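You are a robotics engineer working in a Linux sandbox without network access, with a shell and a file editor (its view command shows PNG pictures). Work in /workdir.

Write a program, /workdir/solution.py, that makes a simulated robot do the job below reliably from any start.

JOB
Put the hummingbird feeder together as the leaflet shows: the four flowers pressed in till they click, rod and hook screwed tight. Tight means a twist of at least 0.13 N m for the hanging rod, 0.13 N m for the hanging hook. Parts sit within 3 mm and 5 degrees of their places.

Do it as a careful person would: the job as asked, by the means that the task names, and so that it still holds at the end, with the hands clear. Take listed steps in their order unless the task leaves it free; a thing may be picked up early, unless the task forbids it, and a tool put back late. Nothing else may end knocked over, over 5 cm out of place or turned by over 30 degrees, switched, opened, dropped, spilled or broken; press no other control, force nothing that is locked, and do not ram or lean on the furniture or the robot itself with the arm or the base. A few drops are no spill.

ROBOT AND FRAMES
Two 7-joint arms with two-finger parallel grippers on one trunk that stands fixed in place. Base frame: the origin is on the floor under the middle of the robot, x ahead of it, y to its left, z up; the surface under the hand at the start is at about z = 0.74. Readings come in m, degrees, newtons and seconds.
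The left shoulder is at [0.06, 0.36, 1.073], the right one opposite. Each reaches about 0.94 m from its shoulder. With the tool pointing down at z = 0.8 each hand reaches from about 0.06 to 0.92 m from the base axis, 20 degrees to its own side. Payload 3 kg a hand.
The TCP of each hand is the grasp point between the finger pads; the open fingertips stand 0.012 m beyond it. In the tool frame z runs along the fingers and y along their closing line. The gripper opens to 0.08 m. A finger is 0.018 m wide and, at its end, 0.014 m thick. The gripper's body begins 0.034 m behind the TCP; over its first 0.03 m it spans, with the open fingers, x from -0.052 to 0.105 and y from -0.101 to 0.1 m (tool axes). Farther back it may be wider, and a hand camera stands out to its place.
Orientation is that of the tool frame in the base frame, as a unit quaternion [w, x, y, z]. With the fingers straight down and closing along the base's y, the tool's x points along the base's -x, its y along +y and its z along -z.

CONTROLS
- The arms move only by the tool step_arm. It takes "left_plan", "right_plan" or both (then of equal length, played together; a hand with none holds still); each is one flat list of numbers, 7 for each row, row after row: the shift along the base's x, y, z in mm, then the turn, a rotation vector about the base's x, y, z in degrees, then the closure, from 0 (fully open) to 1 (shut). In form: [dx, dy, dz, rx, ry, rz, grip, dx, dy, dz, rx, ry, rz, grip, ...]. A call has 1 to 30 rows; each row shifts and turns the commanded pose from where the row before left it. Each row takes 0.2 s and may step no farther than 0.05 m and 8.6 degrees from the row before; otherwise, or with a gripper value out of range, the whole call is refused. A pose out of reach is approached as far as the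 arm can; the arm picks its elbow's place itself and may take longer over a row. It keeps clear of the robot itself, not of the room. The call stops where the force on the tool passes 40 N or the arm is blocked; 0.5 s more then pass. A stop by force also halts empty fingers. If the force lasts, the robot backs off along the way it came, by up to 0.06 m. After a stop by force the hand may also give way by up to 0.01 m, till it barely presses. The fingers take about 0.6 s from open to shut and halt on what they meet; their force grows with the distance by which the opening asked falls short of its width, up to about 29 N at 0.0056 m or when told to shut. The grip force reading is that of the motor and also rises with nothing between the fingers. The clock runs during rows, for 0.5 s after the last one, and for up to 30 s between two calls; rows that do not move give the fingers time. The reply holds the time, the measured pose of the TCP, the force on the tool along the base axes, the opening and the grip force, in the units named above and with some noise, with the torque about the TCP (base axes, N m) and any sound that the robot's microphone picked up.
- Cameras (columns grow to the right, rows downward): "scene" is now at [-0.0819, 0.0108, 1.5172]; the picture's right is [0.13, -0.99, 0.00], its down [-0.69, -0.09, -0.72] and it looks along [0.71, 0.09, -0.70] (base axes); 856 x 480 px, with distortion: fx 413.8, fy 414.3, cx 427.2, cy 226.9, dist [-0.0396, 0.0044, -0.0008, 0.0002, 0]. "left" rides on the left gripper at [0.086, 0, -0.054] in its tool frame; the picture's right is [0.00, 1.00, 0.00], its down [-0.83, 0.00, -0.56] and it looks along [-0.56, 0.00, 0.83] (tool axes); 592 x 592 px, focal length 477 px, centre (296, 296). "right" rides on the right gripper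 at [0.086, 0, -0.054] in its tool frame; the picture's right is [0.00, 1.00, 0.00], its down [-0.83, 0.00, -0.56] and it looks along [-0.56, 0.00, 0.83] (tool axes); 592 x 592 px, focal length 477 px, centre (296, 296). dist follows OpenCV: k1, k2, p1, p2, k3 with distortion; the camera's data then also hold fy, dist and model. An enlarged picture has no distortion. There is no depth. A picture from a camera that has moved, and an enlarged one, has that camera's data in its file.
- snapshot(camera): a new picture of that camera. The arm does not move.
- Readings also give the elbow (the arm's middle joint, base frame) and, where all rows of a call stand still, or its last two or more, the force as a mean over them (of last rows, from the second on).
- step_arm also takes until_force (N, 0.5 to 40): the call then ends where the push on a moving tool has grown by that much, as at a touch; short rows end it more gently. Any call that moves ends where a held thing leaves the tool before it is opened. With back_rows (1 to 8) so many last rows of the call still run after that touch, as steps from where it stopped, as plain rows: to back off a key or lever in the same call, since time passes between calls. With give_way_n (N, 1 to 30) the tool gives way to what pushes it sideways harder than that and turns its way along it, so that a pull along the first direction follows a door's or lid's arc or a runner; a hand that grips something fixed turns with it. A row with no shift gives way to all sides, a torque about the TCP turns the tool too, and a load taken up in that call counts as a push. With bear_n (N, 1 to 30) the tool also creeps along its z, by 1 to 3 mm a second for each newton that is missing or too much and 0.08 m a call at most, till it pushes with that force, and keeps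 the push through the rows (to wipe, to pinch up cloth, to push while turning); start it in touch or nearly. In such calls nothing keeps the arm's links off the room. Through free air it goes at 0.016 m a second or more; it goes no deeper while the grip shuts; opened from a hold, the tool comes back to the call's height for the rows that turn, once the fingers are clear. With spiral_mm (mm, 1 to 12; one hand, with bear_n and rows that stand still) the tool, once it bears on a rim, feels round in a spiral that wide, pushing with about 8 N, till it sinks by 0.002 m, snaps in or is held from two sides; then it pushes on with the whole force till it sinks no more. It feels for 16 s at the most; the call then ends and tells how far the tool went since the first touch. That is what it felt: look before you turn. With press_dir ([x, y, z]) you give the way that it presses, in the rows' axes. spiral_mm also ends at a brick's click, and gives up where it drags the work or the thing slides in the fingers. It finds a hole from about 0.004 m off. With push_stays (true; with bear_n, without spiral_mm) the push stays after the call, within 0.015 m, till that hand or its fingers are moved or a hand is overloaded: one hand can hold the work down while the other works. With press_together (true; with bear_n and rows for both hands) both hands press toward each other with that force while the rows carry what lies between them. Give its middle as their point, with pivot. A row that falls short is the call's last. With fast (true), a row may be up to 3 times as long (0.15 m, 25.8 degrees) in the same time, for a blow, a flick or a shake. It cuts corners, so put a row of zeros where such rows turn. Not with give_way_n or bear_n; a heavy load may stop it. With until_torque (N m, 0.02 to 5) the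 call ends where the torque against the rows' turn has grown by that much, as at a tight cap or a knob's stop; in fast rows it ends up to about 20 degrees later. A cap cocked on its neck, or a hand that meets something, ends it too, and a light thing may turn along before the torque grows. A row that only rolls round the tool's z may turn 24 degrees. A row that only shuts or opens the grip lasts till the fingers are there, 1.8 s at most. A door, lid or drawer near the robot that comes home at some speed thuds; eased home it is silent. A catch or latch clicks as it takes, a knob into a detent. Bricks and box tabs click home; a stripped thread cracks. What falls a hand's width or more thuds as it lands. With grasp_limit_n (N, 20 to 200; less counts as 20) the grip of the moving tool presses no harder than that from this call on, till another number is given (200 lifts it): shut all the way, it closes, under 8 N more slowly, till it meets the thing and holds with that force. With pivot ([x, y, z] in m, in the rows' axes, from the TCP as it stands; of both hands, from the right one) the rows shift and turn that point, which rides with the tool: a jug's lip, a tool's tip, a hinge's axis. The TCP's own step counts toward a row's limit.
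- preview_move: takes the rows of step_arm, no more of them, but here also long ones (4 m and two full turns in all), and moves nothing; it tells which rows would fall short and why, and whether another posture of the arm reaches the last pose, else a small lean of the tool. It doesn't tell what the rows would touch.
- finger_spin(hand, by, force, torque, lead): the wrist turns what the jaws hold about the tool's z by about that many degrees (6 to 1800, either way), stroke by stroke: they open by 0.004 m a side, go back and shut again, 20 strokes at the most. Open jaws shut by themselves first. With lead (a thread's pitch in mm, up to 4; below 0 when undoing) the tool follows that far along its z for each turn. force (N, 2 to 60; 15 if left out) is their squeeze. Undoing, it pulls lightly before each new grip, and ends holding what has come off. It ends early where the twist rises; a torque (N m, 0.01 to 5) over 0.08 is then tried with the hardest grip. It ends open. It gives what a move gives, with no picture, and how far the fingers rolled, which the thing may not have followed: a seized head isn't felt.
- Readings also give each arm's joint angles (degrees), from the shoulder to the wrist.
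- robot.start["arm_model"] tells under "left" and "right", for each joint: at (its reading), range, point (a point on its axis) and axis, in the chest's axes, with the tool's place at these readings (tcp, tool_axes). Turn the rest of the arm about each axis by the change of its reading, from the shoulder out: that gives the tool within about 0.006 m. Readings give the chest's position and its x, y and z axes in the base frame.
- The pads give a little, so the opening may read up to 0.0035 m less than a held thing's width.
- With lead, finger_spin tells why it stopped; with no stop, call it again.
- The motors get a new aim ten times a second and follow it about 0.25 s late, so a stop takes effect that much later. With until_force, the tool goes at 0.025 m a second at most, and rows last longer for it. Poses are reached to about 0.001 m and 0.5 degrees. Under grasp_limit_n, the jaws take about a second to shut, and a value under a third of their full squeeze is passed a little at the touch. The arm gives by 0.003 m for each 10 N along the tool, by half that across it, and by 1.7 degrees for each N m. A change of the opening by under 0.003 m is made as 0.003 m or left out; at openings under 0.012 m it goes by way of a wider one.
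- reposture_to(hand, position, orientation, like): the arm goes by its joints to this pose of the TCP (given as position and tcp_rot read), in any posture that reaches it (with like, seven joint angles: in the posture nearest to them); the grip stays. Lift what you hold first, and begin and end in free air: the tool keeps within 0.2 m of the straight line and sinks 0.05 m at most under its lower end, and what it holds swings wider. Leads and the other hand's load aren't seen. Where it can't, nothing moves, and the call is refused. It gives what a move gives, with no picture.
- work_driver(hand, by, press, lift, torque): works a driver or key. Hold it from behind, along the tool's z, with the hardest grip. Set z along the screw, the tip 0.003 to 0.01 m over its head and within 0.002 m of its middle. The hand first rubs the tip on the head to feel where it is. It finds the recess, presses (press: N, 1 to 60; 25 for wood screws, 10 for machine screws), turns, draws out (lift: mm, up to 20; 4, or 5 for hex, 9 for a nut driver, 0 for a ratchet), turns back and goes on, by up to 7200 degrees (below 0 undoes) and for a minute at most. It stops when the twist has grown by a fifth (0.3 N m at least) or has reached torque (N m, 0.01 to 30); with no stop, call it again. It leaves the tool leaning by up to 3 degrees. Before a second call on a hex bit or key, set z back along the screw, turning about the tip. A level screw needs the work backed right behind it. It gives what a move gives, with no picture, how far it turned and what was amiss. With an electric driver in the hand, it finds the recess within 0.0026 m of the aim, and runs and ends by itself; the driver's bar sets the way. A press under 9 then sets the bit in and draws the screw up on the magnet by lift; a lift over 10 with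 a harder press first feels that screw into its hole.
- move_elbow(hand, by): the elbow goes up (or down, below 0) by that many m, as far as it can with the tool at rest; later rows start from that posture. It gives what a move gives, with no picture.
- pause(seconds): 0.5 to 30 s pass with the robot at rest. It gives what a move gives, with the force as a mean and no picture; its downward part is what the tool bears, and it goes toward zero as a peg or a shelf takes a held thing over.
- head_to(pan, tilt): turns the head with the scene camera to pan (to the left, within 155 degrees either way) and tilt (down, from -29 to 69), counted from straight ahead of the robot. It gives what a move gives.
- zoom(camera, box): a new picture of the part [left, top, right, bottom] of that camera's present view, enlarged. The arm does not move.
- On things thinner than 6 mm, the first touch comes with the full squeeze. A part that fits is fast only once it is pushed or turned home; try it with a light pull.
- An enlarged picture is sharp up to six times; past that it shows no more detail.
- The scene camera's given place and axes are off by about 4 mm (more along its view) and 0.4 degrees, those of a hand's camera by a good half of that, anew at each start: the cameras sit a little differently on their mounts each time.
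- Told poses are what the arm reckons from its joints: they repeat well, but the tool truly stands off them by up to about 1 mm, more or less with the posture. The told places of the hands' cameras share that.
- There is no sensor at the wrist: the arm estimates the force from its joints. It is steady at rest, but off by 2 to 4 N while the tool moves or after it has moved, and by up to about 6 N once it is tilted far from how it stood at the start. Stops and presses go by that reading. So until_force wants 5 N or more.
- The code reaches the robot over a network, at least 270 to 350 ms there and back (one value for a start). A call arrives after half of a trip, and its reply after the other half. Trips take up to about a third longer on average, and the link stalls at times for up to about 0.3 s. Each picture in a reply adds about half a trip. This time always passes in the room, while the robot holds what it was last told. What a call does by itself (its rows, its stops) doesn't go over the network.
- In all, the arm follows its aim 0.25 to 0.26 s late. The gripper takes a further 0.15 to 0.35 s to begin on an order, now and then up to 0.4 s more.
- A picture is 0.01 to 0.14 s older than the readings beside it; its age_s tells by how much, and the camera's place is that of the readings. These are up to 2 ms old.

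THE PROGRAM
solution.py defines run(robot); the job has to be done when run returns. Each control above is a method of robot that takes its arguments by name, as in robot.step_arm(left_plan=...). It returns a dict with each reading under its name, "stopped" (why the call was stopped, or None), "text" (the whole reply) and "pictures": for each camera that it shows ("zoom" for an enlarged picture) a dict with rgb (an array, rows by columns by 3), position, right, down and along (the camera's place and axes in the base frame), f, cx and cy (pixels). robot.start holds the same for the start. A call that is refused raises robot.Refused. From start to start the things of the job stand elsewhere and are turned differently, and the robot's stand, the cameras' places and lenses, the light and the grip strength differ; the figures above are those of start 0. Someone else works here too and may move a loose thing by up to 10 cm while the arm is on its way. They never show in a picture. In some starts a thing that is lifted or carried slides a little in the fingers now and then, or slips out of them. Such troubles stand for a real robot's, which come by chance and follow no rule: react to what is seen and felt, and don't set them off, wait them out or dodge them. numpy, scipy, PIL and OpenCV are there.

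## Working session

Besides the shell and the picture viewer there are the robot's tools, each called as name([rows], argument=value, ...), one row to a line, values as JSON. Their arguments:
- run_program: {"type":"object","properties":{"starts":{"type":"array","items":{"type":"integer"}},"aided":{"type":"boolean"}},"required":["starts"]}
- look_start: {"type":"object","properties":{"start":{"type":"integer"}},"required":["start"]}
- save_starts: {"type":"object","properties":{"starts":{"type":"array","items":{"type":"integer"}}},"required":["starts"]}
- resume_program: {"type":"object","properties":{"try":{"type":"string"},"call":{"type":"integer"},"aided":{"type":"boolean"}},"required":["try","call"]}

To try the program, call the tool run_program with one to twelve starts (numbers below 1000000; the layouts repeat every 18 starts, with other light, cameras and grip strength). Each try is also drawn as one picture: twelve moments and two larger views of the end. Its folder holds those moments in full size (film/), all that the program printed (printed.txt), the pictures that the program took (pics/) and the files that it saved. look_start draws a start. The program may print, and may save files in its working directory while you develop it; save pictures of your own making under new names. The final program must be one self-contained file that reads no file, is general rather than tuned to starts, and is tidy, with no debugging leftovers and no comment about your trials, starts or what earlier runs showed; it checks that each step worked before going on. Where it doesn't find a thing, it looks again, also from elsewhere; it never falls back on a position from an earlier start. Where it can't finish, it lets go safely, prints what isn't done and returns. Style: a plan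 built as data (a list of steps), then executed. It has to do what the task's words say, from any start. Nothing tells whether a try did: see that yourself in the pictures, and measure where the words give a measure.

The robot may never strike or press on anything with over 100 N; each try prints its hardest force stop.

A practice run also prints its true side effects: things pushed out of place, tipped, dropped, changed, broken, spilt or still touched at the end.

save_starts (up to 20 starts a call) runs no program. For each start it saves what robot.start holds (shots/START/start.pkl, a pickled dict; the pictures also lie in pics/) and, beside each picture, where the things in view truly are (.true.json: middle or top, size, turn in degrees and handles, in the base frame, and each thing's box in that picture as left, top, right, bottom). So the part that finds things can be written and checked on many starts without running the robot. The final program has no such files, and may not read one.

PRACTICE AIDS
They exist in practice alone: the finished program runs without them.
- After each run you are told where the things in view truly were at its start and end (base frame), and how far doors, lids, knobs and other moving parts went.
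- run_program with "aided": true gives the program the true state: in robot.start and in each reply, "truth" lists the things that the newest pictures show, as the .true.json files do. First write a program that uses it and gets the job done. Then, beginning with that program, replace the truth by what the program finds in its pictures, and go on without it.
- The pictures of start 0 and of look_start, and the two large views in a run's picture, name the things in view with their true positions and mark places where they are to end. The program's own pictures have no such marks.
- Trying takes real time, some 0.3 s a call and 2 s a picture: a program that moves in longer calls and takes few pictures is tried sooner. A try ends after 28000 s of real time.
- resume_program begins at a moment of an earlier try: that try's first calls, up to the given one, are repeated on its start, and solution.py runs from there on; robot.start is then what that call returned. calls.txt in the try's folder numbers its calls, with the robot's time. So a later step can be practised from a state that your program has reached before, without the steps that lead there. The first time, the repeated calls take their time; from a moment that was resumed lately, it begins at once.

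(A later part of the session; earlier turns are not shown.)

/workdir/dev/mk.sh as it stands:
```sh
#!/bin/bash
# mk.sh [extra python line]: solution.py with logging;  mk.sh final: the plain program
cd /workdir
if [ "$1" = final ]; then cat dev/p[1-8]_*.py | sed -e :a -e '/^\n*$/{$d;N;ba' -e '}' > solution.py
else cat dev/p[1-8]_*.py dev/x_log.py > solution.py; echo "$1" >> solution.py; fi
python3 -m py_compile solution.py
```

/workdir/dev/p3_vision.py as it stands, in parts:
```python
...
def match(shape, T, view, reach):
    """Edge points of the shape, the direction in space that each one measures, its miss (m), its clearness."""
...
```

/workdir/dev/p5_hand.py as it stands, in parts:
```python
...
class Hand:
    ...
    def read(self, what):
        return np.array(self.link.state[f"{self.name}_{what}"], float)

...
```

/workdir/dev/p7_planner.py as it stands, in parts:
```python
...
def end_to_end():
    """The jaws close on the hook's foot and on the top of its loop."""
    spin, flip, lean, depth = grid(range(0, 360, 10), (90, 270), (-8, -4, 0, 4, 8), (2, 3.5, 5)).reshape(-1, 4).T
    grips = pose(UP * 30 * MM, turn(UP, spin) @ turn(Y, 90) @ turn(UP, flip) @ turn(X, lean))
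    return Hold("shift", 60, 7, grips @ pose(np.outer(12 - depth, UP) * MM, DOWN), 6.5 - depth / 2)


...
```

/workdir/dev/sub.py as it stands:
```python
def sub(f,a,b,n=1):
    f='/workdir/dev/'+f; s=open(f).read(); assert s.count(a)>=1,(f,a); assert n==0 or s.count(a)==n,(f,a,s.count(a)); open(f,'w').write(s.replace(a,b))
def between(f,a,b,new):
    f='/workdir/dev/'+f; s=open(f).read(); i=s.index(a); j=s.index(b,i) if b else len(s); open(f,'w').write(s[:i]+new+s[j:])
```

run_program(starts=[4,8,10,13,17], aided=true)

```text
start 4: the program ran to its end; ended at 26 s after 26 calls; force stops 0; side effects: none; picture: runs/040_start4/film.png
truly, at the start (base frame, m): nectar dish middle [0.76, 0.075, 0.772], turned 5.0 degrees; feeder cover middle [0.664, 0.35, 0.752], turned -50.0 degrees; ant moat middle [0.858, -0.061, 0.752], turned -67.0 degrees; feeder flower middle [0.642, -0.017, 0.751], turned 129.0 degrees; feeder flower middle [0.727, -0.061, 0.759], turned -154.0 degrees; feeder flower middle [0.637, -0.108, 0.751], turned 112.0 degrees; feeder flower middle [0.672, -0.186, 0.759], turned -118.0 degrees; hanging rod middle [0.767, -0.135, 0.812], turned -90.0 degrees; hanging hook middle [0.776, -0.23, 0.759], turned -78.0 degrees; feeder parts board middle [0.735, -0.135, 0.753], turned -90.0 degrees
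truly, at the end (base frame, m): nectar dish middle [0.76, 0.075, 0.772], turned 5.0 degrees; feeder cover middle [0.664, 0.35, 0.752], turned -50.0 degrees; ant moat middle [0.858, -0.061, 0.752], turned -67.0 degrees; feeder flower middle [0.642, -0.017, 0.751], turned 129.0 degrees; feeder flower middle [0.727, -0.061, 0.759], turned -154.0 degrees; feeder flower middle [0.637, -0.108, 0.751], turned 112.0 degrees; feeder flower middle [0.672, -0.186, 0.759], turned -118.0 degrees; hanging rod middle [0.767, -0.135, 0.812], turned -90.0 degrees; hanging hook middle [0.776, -0.23, 0.759], turned -78.0 degrees; feeder parts board middle [0.735, -0.135, 0.753], turned -90.0 degrees
[  26   15.1] no hook is in sight and within reach

start 8: the program ran to its end; ended at 91 s after 60 calls; force stops 0; side effects: none; picture: runs/040_start8/film.png
truly, at the start (base frame, m): nectar dish middle [0.759, 0.155, 0.772], turned -72.0 degrees; feeder cover middle [0.725, 0.36, 0.752], turned -90.0 degrees; ant moat middle [0.767, -0.023, 0.76], turned -90.0 degrees; feeder flower middle [0.582, -0.015, 0.753], turned 120.0 degrees; feeder flower middle [0.758, -0.174, 0.759], turned -117.0 degrees; feeder flower middle [0.635, -0.121, 0.751], turned 44.0 degrees; feeder flower middle [0.722, 0.001, 0.759], turned -12.0 degrees; hanging rod middle [0.767, -0.085, 0.812], turned -90.0 degrees; hanging hook middle [0.832, -0.13, 0.748], turned -176.0 degrees; feeder parts board middle [0.735, -0.085, 0.753], turned -90.0 degrees
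truly, at the end (base frame, m): nectar dish middle [0.759, 0.155, 0.772], turned -72.0 degrees; feeder cover middle [0.725, 0.36, 0.752], turned -90.0 degrees; ant moat middle [0.767, -0.023, 0.76], turned -90.0 degrees; feeder flower middle [0.582, -0.015, 0.753], turned 120.0 degrees; feeder flower middle [0.758, -0.174, 0.759], turned -117.0 degrees; feeder flower middle [0.635, -0.121, 0.751], turned 44.0 degrees; feeder flower middle [0.722, 0.001, 0.759], turned -12.0 degrees; hanging rod middle [0.767, -0.085, 0.812], turned -90.0 degrees; hanging hook middle [0.59, 0.105, 0.748], turned 63.0 degrees; feeder parts board middle [0.735, -0.085, 0.753], turned -90.0 degrees
OK

start 10: the program ran to its end; ended at 63 s after 47 calls; force stops 0; side effects: none; picture: runs/040_start10/film.png
truly, at the start (base frame, m): nectar dish middle [0.796, 0.116, 0.772], turned -179.0 degrees; feeder cover middle [0.654, 0.348, 0.752], turned 19.0 degrees; ant moat middle [0.869, -0.105, 0.752], turned 119.0 degrees; feeder flower middle [0.647, 0.042, 0.751], turned -97.0 degrees; feeder flower middle [0.657, -0.011, 0.765], turned 175.0 degrees; feeder flower middle [0.789, -0.164, 0.759], turned 44.0 degrees; feeder flower middle [0.681, -0.21, 0.751], turned 50.0 degrees; hanging rod middle [0.767, -0.085, 0.812], turned -90.0 degrees; hanging hook middle [0.639, -0.078, 0.75], turned 178.0 degrees; feeder parts board middle [0.735, -0.085, 0.753], turned -90.0 degrees
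truly, at the end (base frame, m): nectar dish middle [0.796, 0.116, 0.772], turned -179.0 degrees; feeder cover middle [0.654, 0.348, 0.752], turned 19.0 degrees; ant moat middle [0.869, -0.105, 0.752], turned 119.0 degrees; feeder flower middle [0.647, 0.042, 0.751], turned -97.0 degrees; feeder flower middle [0.657, -0.011, 0.765], turned 175.0 degrees; feeder flower middle [0.789, -0.164, 0.759], turned 44.0 degrees; feeder flower middle [0.681, -0.21, 0.751], turned 50.0 degrees; hanging rod middle [0.767, -0.085, 0.812], turned -90.0 degrees; hanging hook middle [0.531, 0.116, 0.748], turned -30.0 degrees; feeder parts board middle [0.735, -0.085, 0.753], turned -90.0 degrees
OK

start 13: the program ran to its end; ended at 28 s after 26 calls; force stops 0; side effects: none; picture: runs/040_start13/film.png
truly, at the start (base frame, m): nectar dish middle [0.745, 0.145, 0.772], turned -90.0 degrees; feeder cover middle [0.688, 0.354, 0.752], turned 7.0 degrees; ant moat middle [0.773, -0.024, 0.76], turned -92.0 degrees; feeder flower middle [0.693, 0.072, 0.751], turned -147.0 degrees; feeder flower middle [0.831, -0.215, 0.751], turned -51.0 degrees; feeder flower middle [0.64, -0.091, 0.751], turned 13.0 degrees; feeder flower middle [0.661, -0.149, 0.765], turned -106.0 degrees; hanging rod middle [0.771, -0.085, 0.812], turned -92.0 degrees; hanging hook middle [0.78, 0.036, 0.754], turned 31.0 degrees; feeder parts board middle [0.739, -0.084, 0.753], turned -92.0 degrees
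truly, at the end (base frame, m): nectar dish middle [0.745, 0.145, 0.772], turned -90.0 degrees; feeder cover middle [0.688, 0.354, 0.752], turned 7.0 degrees; ant moat middle [0.773, -0.024, 0.76], turned -92.0 degrees; feeder flower middle [0.693, 0.072, 0.751], turned -147.0 degrees; feeder flower middle [0.831, -0.215, 0.751], turned -51.0 degrees; feeder flower middle [0.64, -0.091, 0.751], turned 13.0 degrees; feeder flower middle [0.661, -0.149, 0.765], turned -106.0 degrees; hanging rod middle [0.771, -0.085, 0.812], turned -92.0 degrees; hanging hook middle [0.78, 0.036, 0.754], turned 31.0 degrees; feeder parts board middle [0.739, -0.084, 0.753], turned -92.0 degrees
[  26   15.7] no hook is in sight and within reach

start 17: the program ran to its end; ended at 63 s after 46 calls; force stops 0; side effects: none; picture: runs/040_start17/film.png
truly, at the start (base frame, m): nectar dish middle [0.806, 0.071, 0.772], turned -167.0 degrees; feeder cover middle [0.674, 0.361, 0.752], turned -20.0 degrees; ant moat middle [0.767, -0.123, 0.76], turned -90.0 degrees; feeder flower middle [0.771, -0.233, 0.759], turned 132.0 degrees; feeder flower middle [0.634, -0.153, 0.751], turned 80.0 degrees; feeder flower middle [0.662, -0.266, 0.76], turned -164.0 degrees; feeder flower middle [0.721, -0.06, 0.751], turned 169.0 degrees; hanging rod middle [0.767, -0.185, 0.812], turned -90.0 degrees; hanging hook middle [0.741, -0.314, 0.748], turned 87.0 degrees; feeder parts board middle [0.735, -0.185, 0.753], turned -90.0 degrees
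truly, at the end (base frame, m): nectar dish middle [0.806, 0.071, 0.772], turned -167.0 degrees; feeder cover middle [0.674, 0.361, 0.752], turned -20.0 degrees; ant moat middle [0.767, -0.123, 0.76], turned -90.0 degrees; feeder flower middle [0.771, -0.233, 0.759], turned 132.0 degrees; feeder flower middle [0.634, -0.153, 0.751], turned 80.0 degrees; feeder flower middle [0.662, -0.266, 0.76], turned -164.0 degrees; feeder flower middle [0.721, -0.06, 0.751], turned 169.0 degrees; hanging rod middle [0.767, -0.185, 0.812], turned -90.0 degrees; hanging hook middle [0.624, 0.017, 0.748], turned 40.0 degrees; feeder parts board middle [0.735, -0.185, 0.753], turned -90.0 degrees; hummingbird feeder leaflet middle [1.07, -0.048, 0.873], turned -87.0 degrees
OK
```

```bash
cd /workdir; for s in 4 8 10 13 17; do echo "=== $s"; grep -v "add \|overlook\|find_feeder\|travel\|park" runs/040_start$s/log.txt | sed -n '/pickup/,$p' | cut -c1-200; done
```

```text
=== 4
[  26   15.1] pickup  -> None
[  26   15.1] ## no hook is in sight and within reach
=== 8
[  40   45.4] pickup  -> right shift hold1 cost 17.5 [833.9, -158.2, 752.5] t97.6 h-175
[  44   56.8] sight right hook 0.60 moved(tool) [-1.7, 1.1, 0.4] 2.1deg [831.4, -159.5, 751.3] t96.3 h-177
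[  48   65.0] take hook -> 58.5
[  48   65.0] grip [-1.5, 8.3, 28.8] t82.0 h-170
[  50   67.6] sight right hook 0.65 moved(tool) [0.9, -1.2, -1.0] 0.9deg [832.9, -158.3, 802.2] t96.6 h-176
[  50   67.6] open 0.0585
[  52   73.3] sight right hook 0.67 moved(tool) [-0.3, 0.1, 0.1] 0.1deg [832.5, -158.4, 802.1] t96.6 h-177
[  52   73.3] open 0.0585
[  52   73.3] put_down right
[  60   91.3]    TRUTH hanging hook [590.0, 105.0, 748.0] yaw 63.0 tilt 98
=== 10
[  28   14.7] pickup  -> left shift hold1 cost 19.6 [638.7, -107.6, 751.8] t94.0 h178
[  31   32.5] sight left hook 0.75 moved(tool) [-2.9, 0.0, 0.3] 0.7deg [635.7, -107.4, 750.5] t93.6 h177
[  35   39.9] take hook -> 58.6
[  35   39.9] grip [-1.7, 9.8, 28.6] t82.0 h-170
[  37   42.5] sight left hook 0.82 moved(tool) [0.7, -1.1, -0.6] 1.1deg [636.5, -106.7, 801.0] t94.4 h178
[  37   42.5] open 0.0586
[  39   47.9] sight left hook 0.83 moved(tool) [0.0, -0.1, -0.0] 0.4deg [636.3, -106.7, 800.9] t94.1 h178
[  39   47.9] open 0.0586
[  39   47.9] put_down left
[  43   58.0]    ~ step_arm left {'until_force': 6} stopped in row 3 (left hand): force F [0.2, -0.4, 3.2] at [538.4, 115.3, 757.6]
[  47   62.9]    TRUTH hanging hook [531.0, 116.0, 748.0] yaw -30.0 tilt 102
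=== 13
[  26   15.7] pickup  -> None
[  26   15.7] ## no hook is in sight and within reach
=== 17
[  26   14.9] pickup  -> right shift hold1 cost 16.5 [710.6, -314.2, 752.6] t98.3 h86
[  29   29.9] sight right hook 0.84 moved(tool) [-0.9, -0.5, 0.3] 1.0deg [711.1, -313.3, 751.8] t97.3 h87
[  33   37.5] take hook -> 58.9
[  33   37.5] grip [2.9, 7.9, 28.8] t82.0 h160
[  35   40.0] sight right hook 0.84 moved(tool) [0.4, -1.1, 0.3] 1.4deg [712.2, -314.0, 801.8] t98.3 h87
[  35   40.0] open 0.0589
[  37   45.4] sight right hook 0.83 moved(tool) [-0.0, 0.0, 0.0] 0.0deg [712.1, -314.0, 801.8] t98.4 h87
[  37   45.4] open 0.0589
[  37   45.4] put_down right
[  46   63.3]    TRUTH hanging hook [624.0, 17.0, 748.0] yaw 40.0 tilt 98
```

```bash
cd /workdir; python3 - <<'E'
exec(open('/workdir/dev/sub.py').read())
sub('p7_planner.py','6.5 - depth / 2)','5 - depth / 2)')
E
dev/mk.sh "LIMIT=1500"
```

```text
(no output)
```

run_program(starts=[18,20,21,22,23,24,25,26,27,28,29,30], aided=true)

```text
start 18: the program ran to its end; ended at 1400 s after 862 calls; force stops 0; side effects: hf hook is still touched; picture: runs/041_start18/film.png
truly, at the start (base frame, m): nectar dish middle [0.768, 0.102, 0.772], turned -135.0 degrees; feeder cover middle [0.633, 0.36, 0.752], turned -82.0 degrees; ant moat middle [0.858, -0.124, 0.752], turned -72.0 degrees; feeder flower middle [0.641, -0.103, 0.751], turned -128.0 degrees; feeder flower middle [0.718, -0.304, 0.753], turned 149.0 degrees; feeder flower middle [0.639, -0.201, 0.751], turned -6.0 degrees; feeder flower middle [0.81, -0.309, 0.751], turned 44.0 degrees; hanging rod middle [0.767, -0.135, 0.812], turned -90.0 degrees; hanging hook middle [0.727, -0.056, 0.758], turned 161.0 degrees; feeder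 parts board middle [0.735, -0.135, 0.753], turned -90.0 degrees
truly, at the end (base frame, m): feeder cover middle [0.562, 0.129, 0.78], turned -22.0 degrees; ant moat middle [0.562, 0.129, 0.899], turned 35.0 degrees; feeder flower middle [0.582, 0.177, 0.781], turned -81.0 degrees; feeder flower middle [0.61, 0.109, 0.781], turned -159.0 degrees; feeder flower middle [0.514, 0.149, 0.781], turned 114.0 degrees; feeder flower middle [0.542, 0.081, 0.781], turned 112.0 degrees; hanging rod middle [0.562, 0.129, 0.857], turned -4.0 degrees; hanging hook middle [0.45, -0.45, 0.987], turned 1.0 degrees
[ 268  460.9] screw the rod on: the rod is not where it should be
[ 342  583.4] screw the rod on: the rod is not where it should be
[ 385  657.4] screw the rod on: the rod is not where it should be
[ 454  777.8] slip the ant moat onto the rod: the moat is not where it should be
[ 507  862.5] screw the hook on: there is no place to put the hook down
[ 508  865.0]   there is no place to put the hook down
[ 509  866.8]   there is no place to put the hook down
[ 510  868.6]   there is no place to put the hook down
[ 564  940.4] screw the hook on: no hook is in sight and within reach
[ 565  949.4]   there is no place to put the hook down
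[ 566  951.3]   there is no place to put the hook down
[ 567  952.7]   there is no place to put the hook down
[ 623 1024.9] screw the hook on: no hook is in sight and within reach
[ 624 1035.8]   there is no place to put the hook down
[ 625 1037.7]   there is no place to put the hook down
[ 626 1038.9]   there is no place to put the hook down
[ 682 1112.8] screw the hook on: no hook is in sight and within reach
[ 683 1123.7]   there is no place to put the hook down
[ 684 1125.5]   there is no place to put the hook down
[ 685 1126.9]   there is no place to put the hook down
[ 739 1202.8] screw the hook on: no hook is in sight and within reach
[ 740 1210.4]   there is no place to put the hook down
[ 741 1212.5]   there is no place to put the hook down
[ 742 1213.8]   there is no place to put the hook down
[ 796 1286.9] screw the hook on: no hook is in sight and within reach
[ 797 1294.2]   there is no place to put the hook down
[ 798 1296.2]   there is no place to put the hook down
[ 799 1297.5]   there is no place to put the hook down
[ 855 1377.7] screw the hook on: no hook is in sight and within reach
[ 856 1387.5]   there is no place to put the hook down
[ 857 1389.5]   there is no place to put the hook down
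[ 858 1390.7]   there is no place to put the hook down
[ 860 1392.7] Not done: screw the hook on

start 20: the program ran to its end; ended at 918 s after 564 calls; force stops 0; side effects: none; picture: runs/041_start20/film.png
truly, at the start (base frame, m): nectar dish middle [0.807, 0.232, 0.772], turned 80.0 degrees; feeder cover middle [0.793, 0.449, 0.752], turned 78.0 degrees; ant moat middle [0.872, 0.087, 0.752], turned 145.0 degrees; feeder flower middle [0.801, -0.114, 0.751], turned 43.0 degrees; feeder flower middle [0.64, 0.077, 0.751], turned -128.0 degrees; feeder flower middle [0.638, -0.008, 0.751], turned -108.0 degrees; feeder flower middle [0.67, -0.069, 0.76], turned 83.0 degrees; hanging rod middle [0.767, 0.015, 0.812], turned -90.0 degrees; hanging hook middle [0.732, 0.025, 0.756], turned 149.0 degrees; feeder parts board middle [0.735, 0.015, 0.753], turned -90.0 degrees
truly, at the end (base frame, m): feeder cover middle [0.572, 0.195, 0.78], turned -66.0 degrees; ant moat middle [0.573, 0.195, 0.898], turned 71.0 degrees; feeder flower middle [0.525, 0.173, 0.781], turned 25.0 degrees; feeder flower middle [0.594, 0.147, 0.781], turned -67.0 degrees; feeder flower middle [0.551, 0.242, 0.781], turned 145.0 degrees; feeder flower middle [0.62, 0.216, 0.782], turned -158.0 degrees; hanging rod middle [0.572, 0.194, 0.856], turned -65.0 degrees; hanging hook middle [0.732, 0.025, 0.756], turned 149.0 degrees
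[ 111  180.5] press in flower 2: there is no free way for the right arm
[ 153  241.1] press in flower 2: the flower is not where it should be
[ 193  300.1] press in flower 2: there is no free way for the right arm
[ 293  462.3] press in flower 4: the flower slipped out of the left hand
[ 319  506.1] press in flower 4: the flower does not sit in its place
[ 521  860.2] screw the hook on: no hook is in sight and within reach
[ 530  868.4] screw the hook on: no hook is in sight and within reach
[ 536  868.4] screw the hook on: no hook is in sight and within reach
[ 542  868.4] screw the hook on: no hook is in sight and within reach
[ 548  868.4] screw the hook on: no hook is in sight and within reach
[ 554  868.4] screw the hook on: no hook is in sight and within reach
[ 560  868.4] screw the hook on: no hook is in sight and within reach
[ 562  913.2] Not done: screw the hook on

start 21: the program ran to its end; ended at 1166 s after 711 calls; force stops 0; side effects: none; picture: runs/041_start21/film.png
truly, at the start (base frame, m): nectar dish middle [0.739, 0.157, 0.772], turned 0.0 degrees; feeder cover middle [0.762, 0.367, 0.752], turned 84.0 degrees; ant moat middle [0.766, -0.029, 0.76], turned -91.0 degrees; feeder flower middle [0.723, -0.085, 0.759], turned 91.0 degrees; feeder flower middle [0.636, 0.002, 0.751], turned -67.0 degrees; feeder flower middle [0.778, 0.083, 0.751], turned -108.0 degrees; feeder flower middle [0.635, -0.177, 0.751], turned -99.0 degrees; hanging rod middle [0.766, -0.091, 0.812], turned -91.0 degrees; hanging hook middle [0.763, -0.183, 0.756], turned -94.0 degrees; feeder parts board middle [0.734, -0.091, 0.753], turned -91.0 degrees
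truly, at the end (base frame, m): feeder cover middle [0.565, 0.206, 0.78], turned -47.0 degrees; ant moat middle [0.766, -0.029, 0.76], turned -91.0 degrees; feeder flower middle [0.529, 0.244, 0.781], turned -77.0 degrees; feeder flower middle [0.6, 0.168, 0.781], turned -50.0 degrees; feeder flower middle [0.526, 0.171, 0.781], turned 58.0 degrees; feeder flower middle [0.603, 0.241, 0.781], turned -48.0 degrees; hanging rod middle [0.564, 0.206, 0.857], turned 86.0 degrees; hanging hook middle [0.763, -0.183, 0.756], turned -94.0 degrees
[ 175  289.8] press in flower 4: there is no free way for the left arm
[ 352  595.2] screw the rod on: the rod is not where it should be
[ 423  703.6] screw the rod on: the rod is not where it should be
[ 474  793.2] screw the rod on: the rod is not where it should be
[ 525  881.7] screw the rod on: the rod is not where it should be
[ 567  950.3] screw the rod on: the rod is not where it should be
[ 636 1052.4] screw the rod on: the rod is not where it should be
[ 705 1155.2] screw the rod on: the rod is not where it should be
[ 709 1160.4] Not done: screw the rod on; slip the ant moat onto the rod; screw the hook on

start 22: the program ran to its end; ended at 997 s after 586 calls; force stops 0; side effects: none; picture: runs/041_start22/film.png
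truly, at the start (base frame, m): nectar dish middle [0.76, 0.075, 0.772], turned 5.0 degrees; feeder cover middle [0.664, 0.35, 0.752], turned -50.0 degrees; ant moat middle [0.858, -0.061, 0.752], turned -67.0 degrees; feeder flower middle [0.642, -0.017, 0.751], turned 129.0 degrees; feeder flower middle [0.727, -0.061, 0.759], turned -154.0 degrees; feeder flower middle [0.637, -0.108, 0.751], turned 112.0 degrees; feeder flower middle [0.672, -0.186, 0.759], turned -118.0 degrees; hanging rod middle [0.767, -0.135, 0.812], turned -90.0 degrees; hanging hook middle [0.776, -0.23, 0.759], turned -78.0 degrees; feeder parts board middle [0.735, -0.135, 0.753], turned -90.0 degrees
truly, at the end (base frame, m): feeder cover middle [0.575, 0.148, 0.78], turned 174.0 degrees; ant moat middle [0.574, 0.148, 0.898], turned 51.0 degrees; feeder flower middle [0.627, 0.143, 0.781], turned 10.0 degrees; feeder flower middle [0.58, 0.2, 0.781], turned 100.0 degrees; feeder flower middle [0.523, 0.154, 0.781], turned 129.0 degrees; feeder flower middle [0.57, 0.097, 0.781], turned -65.0 degrees; hanging rod middle [0.575, 0.148, 0.857], turned 128.0 degrees; hanging hook middle [0.575, 0.148, 0.941], turned 153.0 degrees
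[ 316  529.2] screw the rod on: the rod is not where it should be

start 23: the program ran to its end; ended at 1341 s after 768 calls; force stops 0; side effects: none; picture: runs/041_start23/film.png
truly, at the start (base frame, m): nectar dish middle [0.776, 0.177, 0.772], turned 31.0 degrees; feeder cover middle [0.616, 0.441, 0.752], turned 23.0 degrees; ant moat middle [0.848, -0.019, 0.752], turned -139.0 degrees; feeder flower middle [0.714, -0.214, 0.751], turned 79.0 degrees; feeder flower middle [0.787, -0.248, 0.751], turned 44.0 degrees; feeder flower middle [0.724, -0.158, 0.759], turned -109.0 degrees; feeder flower middle [0.64, -0.043, 0.751], turned 50.0 degrees; hanging rod middle [0.767, -0.085, 0.812], turned -90.0 degrees; hanging hook middle [0.767, -0.127, 0.756], turned -147.0 degrees; feeder parts board middle [0.735, -0.085, 0.753], turned -90.0 degrees
truly, at the end (base frame, m): feeder cover middle [0.565, 0.211, 0.78], turned -164.0 degrees; ant moat middle [0.565, 0.212, 0.898], turned 25.0 degrees; feeder flower middle [0.551, 0.261, 0.781], turned -46.0 degrees; feeder flower middle [0.579, 0.161, 0.781], turned -117.0 degrees; feeder flower middle [0.615, 0.225, 0.781], turned -136.0 degrees; feeder flower middle [0.515, 0.197, 0.781], turned -149.0 degrees; hanging rod middle [0.565, 0.211, 0.856], turned -139.0 degrees; hanging hook middle [0.565, 0.211, 0.941], turned 100.0 degrees
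[ 346  578.5] slip the ant moat onto the rod: there is no free way for the right arm
[ 429  716.4] screw the hook on: the hook is not where it should be
[ 465  788.0] screw the hook on: the hook is not where it should be
[ 641 1099.1] screw the hook on: the hook is not where it should be
[ 663 1140.3] screw the hook on: the hook slipped out of the left hand
[ 711 1234.1] screw the hook on: the hook is not where it should be

start 24: the program ran to its end; ended at 1080 s after 594 calls; force stops 1, the hardest at 40 N; side effects: none; picture: runs/041_start24/film.png
truly, at the start (base frame, m): nectar dish middle [0.774, 0.117, 0.772], turned 2.0 degrees; feeder cover middle [0.672, 0.372, 0.752], turned 92.0 degrees; ant moat middle [0.767, -0.073, 0.76], turned -90.0 degrees; feeder flower middle [0.671, -0.141, 0.759], turned -175.0 degrees; feeder flower middle [0.793, 0.022, 0.751], turned 173.0 degrees; feeder flower middle [0.816, -0.303, 0.753], turned 139.0 degrees; feeder flower middle [0.649, -0.016, 0.751], turned 65.0 degrees; hanging rod middle [0.767, -0.135, 0.812], turned -90.0 degrees; hanging hook middle [0.736, -0.211, 0.756], turned -30.0 degrees; feeder parts board middle [0.735, -0.135, 0.753], turned -90.0 degrees
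truly, at the end (base frame, m): feeder cover middle [0.568, 0.147, 0.78], turned -81.0 degrees; ant moat middle [0.568, 0.147, 0.899], turned -14.0 degrees; feeder flower middle [0.576, 0.096, 0.781], turned -166.0 degrees; feeder flower middle [0.559, 0.199, 0.781], turned 9.0 degrees; feeder flower middle [0.516, 0.139, 0.781], turned 100.0 degrees; feeder flower middle [0.619, 0.155, 0.781], turned -80.0 degrees; hanging rod middle [0.568, 0.147, 0.857], turned 110.0 degrees; hanging hook middle [0.568, 0.147, 0.941], turned 71.0 degrees
[ 323  575.4] screw the rod on: the rod is not where it should be
[ 487  878.8] screw the hook on: the hook is not where it should be

start 25: the program ran to its end; ended at 793 s after 470 calls; force stops 0; side effects: none; picture: runs/041_start25/film.png
truly, at the start (base frame, m): nectar dish middle [0.778, 0.176, 0.772], turned -106.0 degrees; feeder cover middle [0.647, 0.431, 0.752], turned 160.0 degrees; ant moat middle [0.861, -0.125, 0.752], turned -158.0 degrees; feeder flower middle [0.763, 0.042, 0.751], turned -81.0 degrees; feeder flower middle [0.64, -0.04, 0.751], turned -123.0 degrees; feeder flower middle [0.835, -0.194, 0.751], turned -91.0 degrees; feeder flower middle [0.732, -0.21, 0.751], turned 61.0 degrees; hanging rod middle [0.767, -0.085, 0.812], turned -90.0 degrees; hanging hook middle [0.64, -0.173, 0.754], turned 114.0 degrees; feeder parts board middle [0.735, -0.085, 0.753], turned -90.0 degrees
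truly, at the end (base frame, m): feeder cover middle [0.56, 0.176, 0.78], turned 55.0 degrees; ant moat middle [0.861, -0.125, 0.752], turned -158.0 degrees; feeder flower middle [0.59, 0.219, 0.781], turned 176.0 degrees; feeder flower middle [0.603, 0.147, 0.781], turned 160.0 degrees; feeder flower middle [0.517, 0.206, 0.781], turned 176.0 degrees; feeder flower middle [0.53, 0.134, 0.781], turned 25.0 degrees; hanging rod middle [0.56, 0.176, 0.856], turned 4.0 degrees; hanging hook middle [0.64, -0.173, 0.754], turned 114.0 degrees
[ 220  385.6] screw the rod on: the rod is not where it should be
[ 310  540.8] screw the rod on: the rod is not where it should be
[ 381  664.4] slip the ant moat onto the rod: no moat is in sight and within reach
[ 396  680.9] slip the ant moat onto the rod: no moat is in sight and within reach
[ 410  699.8] slip the ant moat onto the rod: no moat is in sight and within reach
[ 424  720.0] slip the ant moat onto the rod: no moat is in sight and within reach
[ 438  741.1] slip the ant moat onto the rod: no moat is in sight and within reach
[ 452  761.4] slip the ant moat onto the rod: no moat is in sight and within reach
[ 466  781.5] slip the ant moat onto the rod: no moat is in sight and within reach
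[ 468  787.8] Not done: slip the ant moat onto the rod; screw the hook on

start 26: the program ran to its end; ended at 961 s after 544 calls; force stops 0; side effects: none; picture: runs/041_start26/film.png
truly, at the start (base frame, m): nectar dish middle [0.759, 0.155, 0.772], turned -72.0 degrees; feeder cover middle [0.725, 0.36, 0.752], turned -90.0 degrees; ant moat middle [0.767, -0.023, 0.76], turned -90.0 degrees; feeder flower middle [0.582, -0.015, 0.753], turned 120.0 degrees; feeder flower middle [0.758, -0.174, 0.759], turned -117.0 degrees; feeder flower middle [0.635, -0.121, 0.751], turned 44.0 degrees; feeder flower middle [0.722, 0.001, 0.759], turned -12.0 degrees; hanging rod middle [0.767, -0.085, 0.812], turned -90.0 degrees; hanging hook middle [0.832, -0.13, 0.748], turned -176.0 degrees; feeder parts board middle [0.735, -0.085, 0.753], turned -90.0 degrees
truly, at the end (base frame, m): feeder cover middle [0.571, 0.183, 0.78], turned 146.0 degrees; ant moat middle [0.571, 0.183, 0.899], turned 40.0 degrees; feeder flower middle [0.6, 0.226, 0.781], turned 29.0 degrees; feeder flower middle [0.528, 0.212, 0.781], turned 176.0 degrees; feeder flower middle [0.542, 0.14, 0.781], turned 71.0 degrees; feeder flower middle [0.614, 0.154, 0.781], turned 56.0 degrees; hanging rod middle [0.571, 0.183, 0.857], turned -86.0 degrees; hanging hook middle [0.571, 0.183, 0.941], turned 59.0 degrees

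start 27: the program ran to its end; ended at 1079 s after 618 calls; force stops 0; side effects: none; picture: runs/041_start27/film.png
truly, at the start (base frame, m): nectar dish middle [0.813, 0.115, 0.772], turned -20.0 degrees; feeder cover middle [0.672, 0.374, 0.752], turned 79.0 degrees; ant moat middle [0.856, -0.13, 0.752], turned -7.0 degrees; feeder flower middle [0.673, -0.26, 0.751], turned 156.0 degrees; feeder flower middle [0.605, -0.132, 0.751], turned 52.0 degrees; feeder flower middle [0.786, -0.21, 0.759], turned -17.0 degrees; feeder flower middle [0.638, -0.035, 0.751], turned -38.0 degrees; hanging rod middle [0.767, -0.135, 0.812], turned -90.0 degrees; hanging hook middle [0.807, -0.263, 0.748], turned 78.0 degrees; feeder parts board middle [0.735, -0.135, 0.753], turned -90.0 degrees
truly, at the end (base frame, m): feeder cover middle [0.571, 0.168, 0.78], turned 44.0 degrees; ant moat middle [0.571, 0.169, 0.899], turned -129.0 degrees; feeder flower middle [0.608, 0.204, 0.781], turned -36.0 degrees; feeder flower middle [0.535, 0.206, 0.781], turned -166.0 degrees; feeder flower middle [0.534, 0.132, 0.781], turned -1.0 degrees; feeder flower middle [0.607, 0.131, 0.781], turned -75.0 degrees; hanging rod middle [0.571, 0.168, 0.857], turned -92.0 degrees; hanging hook middle [0.571, 0.168, 0.941], turned -51.0 degrees
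[ 362  622.1] screw the hook on: no hook is in sight and within reach
[ 409  703.2] screw the hook on: the hook slipped out of the left hand
[ 444  764.4] screw the hook on: there is no free way for the left arm
[ 445  766.3]   there is no free way for the left arm

start 28: the program ran to its end; ended at 1062 s after 655 calls; force stops 0; side effects: none; picture: runs/041_start28/film.png
truly, at the start (base frame, m): nectar dish middle [0.796, 0.116, 0.772], turned -179.0 degrees; feeder cover middle [0.654, 0.348, 0.752], turned 19.0 degrees; ant moat middle [0.869, -0.105, 0.752], turned 119.0 degrees; feeder flower middle [0.647, 0.042, 0.751], turned -97.0 degrees; feeder flower middle [0.657, -0.011, 0.765], turned 175.0 degrees; feeder flower middle [0.789, -0.164, 0.759], turned 44.0 degrees; feeder flower middle [0.681, -0.21, 0.751], turned 50.0 degrees; hanging rod middle [0.767, -0.085, 0.812], turned -90.0 degrees; hanging hook middle [0.639, -0.078, 0.75], turned 178.0 degrees; feeder parts board middle [0.735, -0.085, 0.753], turned -90.0 degrees
truly, at the end (base frame, m): feeder cover middle [0.564, 0.177, 0.78], turned 146.0 degrees; ant moat middle [0.869, -0.105, 0.752], turned 119.0 degrees; feeder flower middle [0.521, 0.206, 0.781], turned 56.0 degrees; feeder flower middle [0.607, 0.148, 0.781], turned 87.0 degrees; feeder flower middle [0.534, 0.134, 0.781], turned -4.0 degrees; feeder flower middle [0.593, 0.22, 0.781], turned -152.0 degrees; hanging rod middle [0.563, 0.177, 0.856], turned 168.0 degrees; hanging hook middle [0.639, -0.078, 0.75], turned 178.0 degrees
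[ 309  522.8] screw the rod on: the rod is not where it should be
[ 353  597.9] screw the rod on: the rod is not where it should be
[ 399  678.0] screw the rod on: the rod is not where it should be
[ 457  767.5] screw the rod on: the rod is not where it should be
[ 519  858.1] screw the rod on: the rod is not where it should be
[ 588  964.4] screw the rod on: the rod is not where it should be
[ 648 1051.3] screw the rod on: the rod is not where it should be
[ 652 1056.8] Not done: screw the rod on; slip the ant moat onto the rod; screw the hook on

start 29: the program ran to its end; ended at 907 s after 534 calls; force stops 0; side effects: none; picture: runs/041_start29/film.png
truly, at the start (base frame, m): nectar dish middle [0.766, 0.155, 0.772], turned -93.0 degrees; feeder cover middle [0.64, 0.352, 0.752], turned -87.0 degrees; ant moat middle [0.85, -0.014, 0.752], turned -136.0 degrees; feeder flower middle [0.667, -0.11, 0.759], turned 178.0 degrees; feeder flower middle [0.637, -0.163, 0.751], turned -38.0 degrees; feeder flower middle [0.863, -0.144, 0.751], turned 176.0 degrees; feeder flower middle [0.703, -0.234, 0.751], turned -105.0 degrees; hanging rod middle [0.767, -0.085, 0.812], turned -90.0 degrees; hanging hook middle [0.824, -0.2, 0.754], turned -121.0 degrees; feeder parts board middle [0.735, -0.085, 0.753], turned -90.0 degrees
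truly, at the end (base frame, m): feeder cover middle [0.555, 0.152, 0.78], turned -140.0 degrees; ant moat middle [0.556, 0.152, 0.898], turned -123.0 degrees; feeder flower middle [0.522, 0.192, 0.781], turned -79.0 degrees; feeder flower middle [0.589, 0.112, 0.781], turned 71.0 degrees; feeder flower middle [0.516, 0.119, 0.781], turned 130.0 degrees; feeder flower middle [0.595, 0.186, 0.781], turned 70.0 degrees; hanging rod middle [0.556, 0.152, 0.856], turned -7.0 degrees; hanging hook middle [0.556, 0.152, 0.941], turned 70.0 degrees

start 30: the program ran to its end; ended at 904 s after 549 calls; force stops 0; side effects: none; picture: runs/041_start30/film.png
truly, at the start (base frame, m): nectar dish middle [0.771, 0.203, 0.772], turned 89.0 degrees; feeder cover middle [0.632, 0.452, 0.752], turned 116.0 degrees; ant moat middle [0.855, -0.015, 0.752], turned -9.0 degrees; feeder flower middle [0.685, 0.069, 0.765], turned 63.0 degrees; feeder flower middle [0.603, -0.036, 0.751], turned -43.0 degrees; feeder flower middle [0.766, 0.072, 0.765], turned -29.0 degrees; feeder flower middle [0.68, -0.203, 0.753], turned 40.0 degrees; hanging rod middle [0.767, -0.035, 0.812], turned -90.0 degrees; hanging hook middle [0.828, -0.121, 0.753], turned -159.0 degrees; feeder parts board middle [0.735, -0.035, 0.753], turned -90.0 degrees
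truly, at the end (base frame, m): feeder cover middle [0.559, 0.209, 0.78], turned -152.0 degrees; ant moat middle [0.855, -0.015, 0.752], turned -9.0 degrees; feeder flower middle [0.605, 0.233, 0.781], turned -153.0 degrees; feeder flower middle [0.583, 0.163, 0.781], turned 43.0 degrees; feeder flower middle [0.513, 0.184, 0.781], turned -32.0 degrees; feeder flower middle [0.535, 0.255, 0.781], turned 28.0 degrees; hanging rod middle [0.559, 0.209, 0.856], turned 155.0 degrees; hanging hook middle [0.828, -0.121, 0.753], turned -159.0 degrees
[ 238  420.9] screw the rod on: the rod is not where it should be
[ 284  493.1] screw the rod on: the rod is not where it should be
[ 330  566.1] screw the rod on: the rod is not where it should be
[ 374  634.8] screw the rod on: the rod is not where it should be
[ 427  714.2] screw the rod on: the rod is not where it should be
[ 473  786.5] screw the rod on: the rod is not where it should be
[ 543  895.0] screw the rod on: the rod is not where it should be
[ 547  900.8] Not done: screw the rod on; slip the ant moat onto the rod; screw the hook on
```

```bash
cd /workdir; sed -n '/===== 6/,$p' runs/041_start30/log.txt | grep -v "add \|overlook\|find_feeder\|park" | cut -c1-200 | head -70
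```

```text
[ 198  343.0] ===== 6 screw the rod on
[ 198  343.0]  pickup  -> right mount hold0 cost 1.5 [767.6, -36.0, 744.4] t0.2 h6
[ 201  350.3]  travel right -> [767.5, -36.2, 892.3] t0 az-144 q[23, 55, 2, 60, -2, 65, -11]
[ 202  350.3]  sight right rod 0.97 moved(tool) [-0.2, 0.3, -3.4] 0.3deg [767.5, -36.0, 747.8] t0.1 h6
[ 206  357.6]  take rod -> 20.0
[ 208  360.2]  sight right rod 0.90 moved(tool) [1.0, 0.4, -0.7] 0.6deg [766.8, -36.3, 798.4] t0.5 h8
[ 209  363.2]    travel left -> [450.3, 450.0, 1020.3] t0 az180 q[-8, -22, -4, 150, -2, 52, -11]
[ 212  369.8]  travel right -> [553.5, 198.9, 915.1] t1 az-3 q[40, 45, 12, 75, -10, 60, -124]
[ 212  369.8]  lookout right -> cost 3.8
[ 214  375.4]  travel left -> [556.2, 421.5, 910.7] t26 az90 q[-10, 10, -3, 132, 34, 50, -129]
[ 216  375.4]  compare rod 0.75 0.84 part [554.6, 198.7, 816.8] t0.3 h153 by [0.1, -0.1, -0.9] base [555.9, 199.5, 767.9] t0.3 h-46 by [0.7, -0.1, -0.2]
[ 220  383.0]    ~ step_arm right {'until_force': 6} stopped in row 2 (right hand): force F [0.7, 0.4, 2.1] at [555.6, 200.3, 896.0]
[ 220  383.0] insert  -> load [556.2, 200.7, 798.0] t0.3 h154 seat [555.8, 199.5, 792.2] t0.0 h154
[ 220  383.0] start_thread right
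[ 221  386.8]   travel left -> [449.8, 449.4, 1020.4] t0 az-180 q[-10, -22, -3, 150, -1, 52, -12]
[ 224  397.8] come_over rod
[ 224  397.8]   travel left -> [449.8, 449.8, 1020.0] t0 az-180 q[-10, -22, -3, 150, -1, 52, -12]
[ 227  403.6]  travel right -> [556.0, 201.6, 945.7] t0 az-165 q[44, 44, 6, 71, -5, 65, 36]
[ 228  403.6]  sight right rod 0.70 moved(tool) [0.9, -0.6, -0.9] 0.6deg [556.5, 200.9, 798.5] t0.4 h-76
[ 230  407.1]  sight right rod 0.58 moved(tool) [-0.6, 0.3, 1.4] 0.3deg [556.7, 201.3, 797.1] t0.3 h-76
[ 232  410.8]  sight right rod 0.62 moved(tool) [0.2, 0.5, 0.2] 0.2deg [556.7, 200.9, 796.9] t0.2 h-75
[ 235  415.3]  take rod -> 19.8
[ 238  420.9]  sight right rod 0.45 moved(tool) [0.5, 0.1, -0.7] 0.7deg [556.5, 201.5, 797.0] t0.6 h59
[ 238  420.9] ## screw the rod on: the rod is not where it should be
[ 238  420.9] recover 
[ 240  424.3] survey 
[ 242  428.7]   travel right -> [470.8, 47.6, 1114.8] t0 az-130 q[37, 4, 8, 107, 0, 69, -5]
[ 243  430.7]   travel left -> [471.3, 353.9, 1115.1] t0 az130 q[1, -26, 0, 138, 0, 67, -49]
[ 252  440.4]   travel right -> [601.2, -252.5, 1115.7] t0 az-130 q[18, -1, -7, 113, 0, 68, -39]
[ 253  442.8]   travel left -> [601.8, 53.2, 1114.4] t0 az130 q[20, 12, 11, 97, -2, 72, -19]
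[ 259  442.8]  pickup  -> right shift hold0 cost 11.5 [555.7, 200.3, 795.3] t0.1 h-55
[ 261  453.6]    travel left -> [450.3, 450.2, 1019.7] t0 az-180 q[-10, -22, -4, 150, -2, 52, -12]
[ 262  457.0]  travel right -> [555.8, 200.6, 943.3] t0 az170 q[45, 44, 5, 72, -4, 64, 61]
[ 263  457.0]  sight right rod 0.70 moved(tool) [-1.0, 1.3, -0.7] 0.1deg [557.0, 201.5, 795.9] t0.2 h-55
[ 267  464.4]  take rod -> 20.0
[ 267  464.4] insert  -> load [557.0, 201.5, 795.9] t0.2 h-55 seat [554.8, 200.4, 792.2] t0.0 h-55
[ 267  464.4] start_thread right
[ 267  464.4]   travel left -> [450.0, 450.1, 1020.0] t0 az-180 q[-10, -22, -4, 150, -2, 52, -12]
[ 270  469.9] come_over rod
[ 270  469.9]   travel left -> [450.0, 450.0, 1020.0] t0 az-180 q[-10, -22, -4, 150, -2, 52, -12]
[ 273  475.7]  travel right -> [556.7, 201.1, 944.0] t0 az-174 q[44, 44, 7, 71, -5, 65, 45]
[ 274  475.7]  sight right rod 0.74 moved(tool) [0.4, 0.8, -0.2] 0.3deg [556.4, 202.0, 796.1] t0.1 h-99
[ 276  479.4]  sight right rod 0.48 moved(tool) [0.4, 0.1, -0.9] 0.4deg [556.5, 202.0, 796.9] t0.4 h-98
[ 278  483.0]  sight right rod 0.57 moved(tool) [-0.2, -0.2, 0.4] 0.4deg [555.9, 201.8, 796.5] t0.4 h-99
[ 281  487.5]  take rod -> 20.0
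[ 284  493.1]  sight right rod 0.42 moved(tool) [-0.8, 0.0, 0.4] 0.6deg [557.1, 201.5, 795.7] t0.2 h38
[ 284  493.1] ## screw the rod on: the rod is not where it should be
[ 284  493.1] recover 
[ 286  496.9] survey 
[ 288  501.5]   travel right -> [471.3, 47.9, 1114.4] t0 az-130 q[36, 4, 9, 107, -1, 69, -5]
[ 289  503.6]   travel left -> [471.2, 355.1, 1115.5] t0 az130 q[2, -26, -1, 138, -1, 68, -49]
[ 298  513.0]   travel right -> [601.1, -252.6, 1115.1] t0 az-130 q[17, -1, -6, 113, 0, 68, -39]
[ 299  515.4]   travel left -> [601.4, 52.5, 1114.9] t0 az130 q[20, 12, 11, 97, -2, 71, -19]
[ 305  515.4]  pickup  -> right shift hold0 cost 11.5 [556.6, 200.8, 794.4] t0.1 h-54
[ 307  526.3]    travel left -> [449.5, 450.5, 1020.2] t0 az-180 q[-10, -22, -3, 150, -2, 52, -12]
[ 308  529.6]  travel right -> [556.1, 201.1, 942.1] t0 az171 q[46, 44, 4, 72, -4, 64, 59]
[ 309  529.6]  sight right rod 0.73 moved(tool) [0.1, 1.3, -1.0] 0.1deg [556.8, 202.1, 795.4] t0.2 h-54
[ 313  537.0]  take rod -> 20.0
[ 313  537.0] insert  -> load [556.8, 202.1, 795.4] t0.2 h-54 seat [555.5, 200.9, 792.2] t0.0 h-54
[ 313  537.0] start_thread right
[ 313  537.0]   travel left -> [450.0, 450.2, 1020.3] t0 az180 q[-10, -22, -3, 150, -2, 52, -12]
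[ 316  542.9] come_over rod
[ 316  542.9]   travel left -> [450.0, 450.2, 1020.3] t0 az180 q[-10, -22, -3, 150, -2, 52, -12]
[ 319  548.8]  travel right -> [557.2, 203.1, 944.1] t0 az-174 q[45, 45, 6, 71, -5, 64, 44]
[ 320  548.8]  sight right rod 0.70 moved(tool) [0.9, -0.1, -1.3] 0.1deg [556.2, 202.9, 796.6] t0.3 h-97
[ 322  552.4]  sight right rod 0.53 moved(tool) [-0.7, 0.2, 1.3] 0.4deg [556.4, 203.3, 795.3] t0.4 h-96
[ 324  556.0]  sight right rod 0.61 moved(tool) [-0.9, 0.3, 0.8] 0.2deg [555.7, 202.7, 794.5] t0.2 h-98
[ 327  560.5]  take rod -> 20.0
[ 330  566.1]  sight right rod 0.42 moved(tool) [-0.9, -0.2, 0.0] 0.8deg [557.5, 203.4, 794.3] t0.1 h36
[ 330  566.1] ## screw the rod on: the rod is not where it should be
```

```bash
cd /workdir; cat > dev/bad.py <<'E'
import sys,re,glob,cv2,numpy as np
# bad.py run pattern max : overlays of sights that failed
run,pat,mx=sys.argv[1],sys.argv[2],int(sys.argv[3]); ims=[]
for d in sorted(glob.glob(f'/workdir/runs/{run}*')):
    k=0
    for l in open(d+'/log.txt'):
        m=re.match(r'\[ *(\d+).*sight (\w+) (\w+) ([\d.]+) moved',l)
        if m and m[3]==pat and float(m[4])<.45 and k<mx:
            k+=1; im=cv2.resize(cv2.imread(f'{d}/v{int(m[1]):04d}_sight_{pat}.jpg'),(390,390)); cv2.putText(im,d.split('/')[-1]+' '+m[1]+' '+m[4],(4,16),0,.55,(255,255,255),2); ims.append(im)
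ims=ims[:15]; n=min(5,len(ims)); ims+=[ims[0]*0]*(-len(ims)%n)
cv2.imwrite('/tmp/m.png',np.vstack([np.hstack(ims[i:i+n]) for i in range(0,len(ims),n)]))
E
python3 dev/bad.py 041 rod 2
```

```text
(no output)
```

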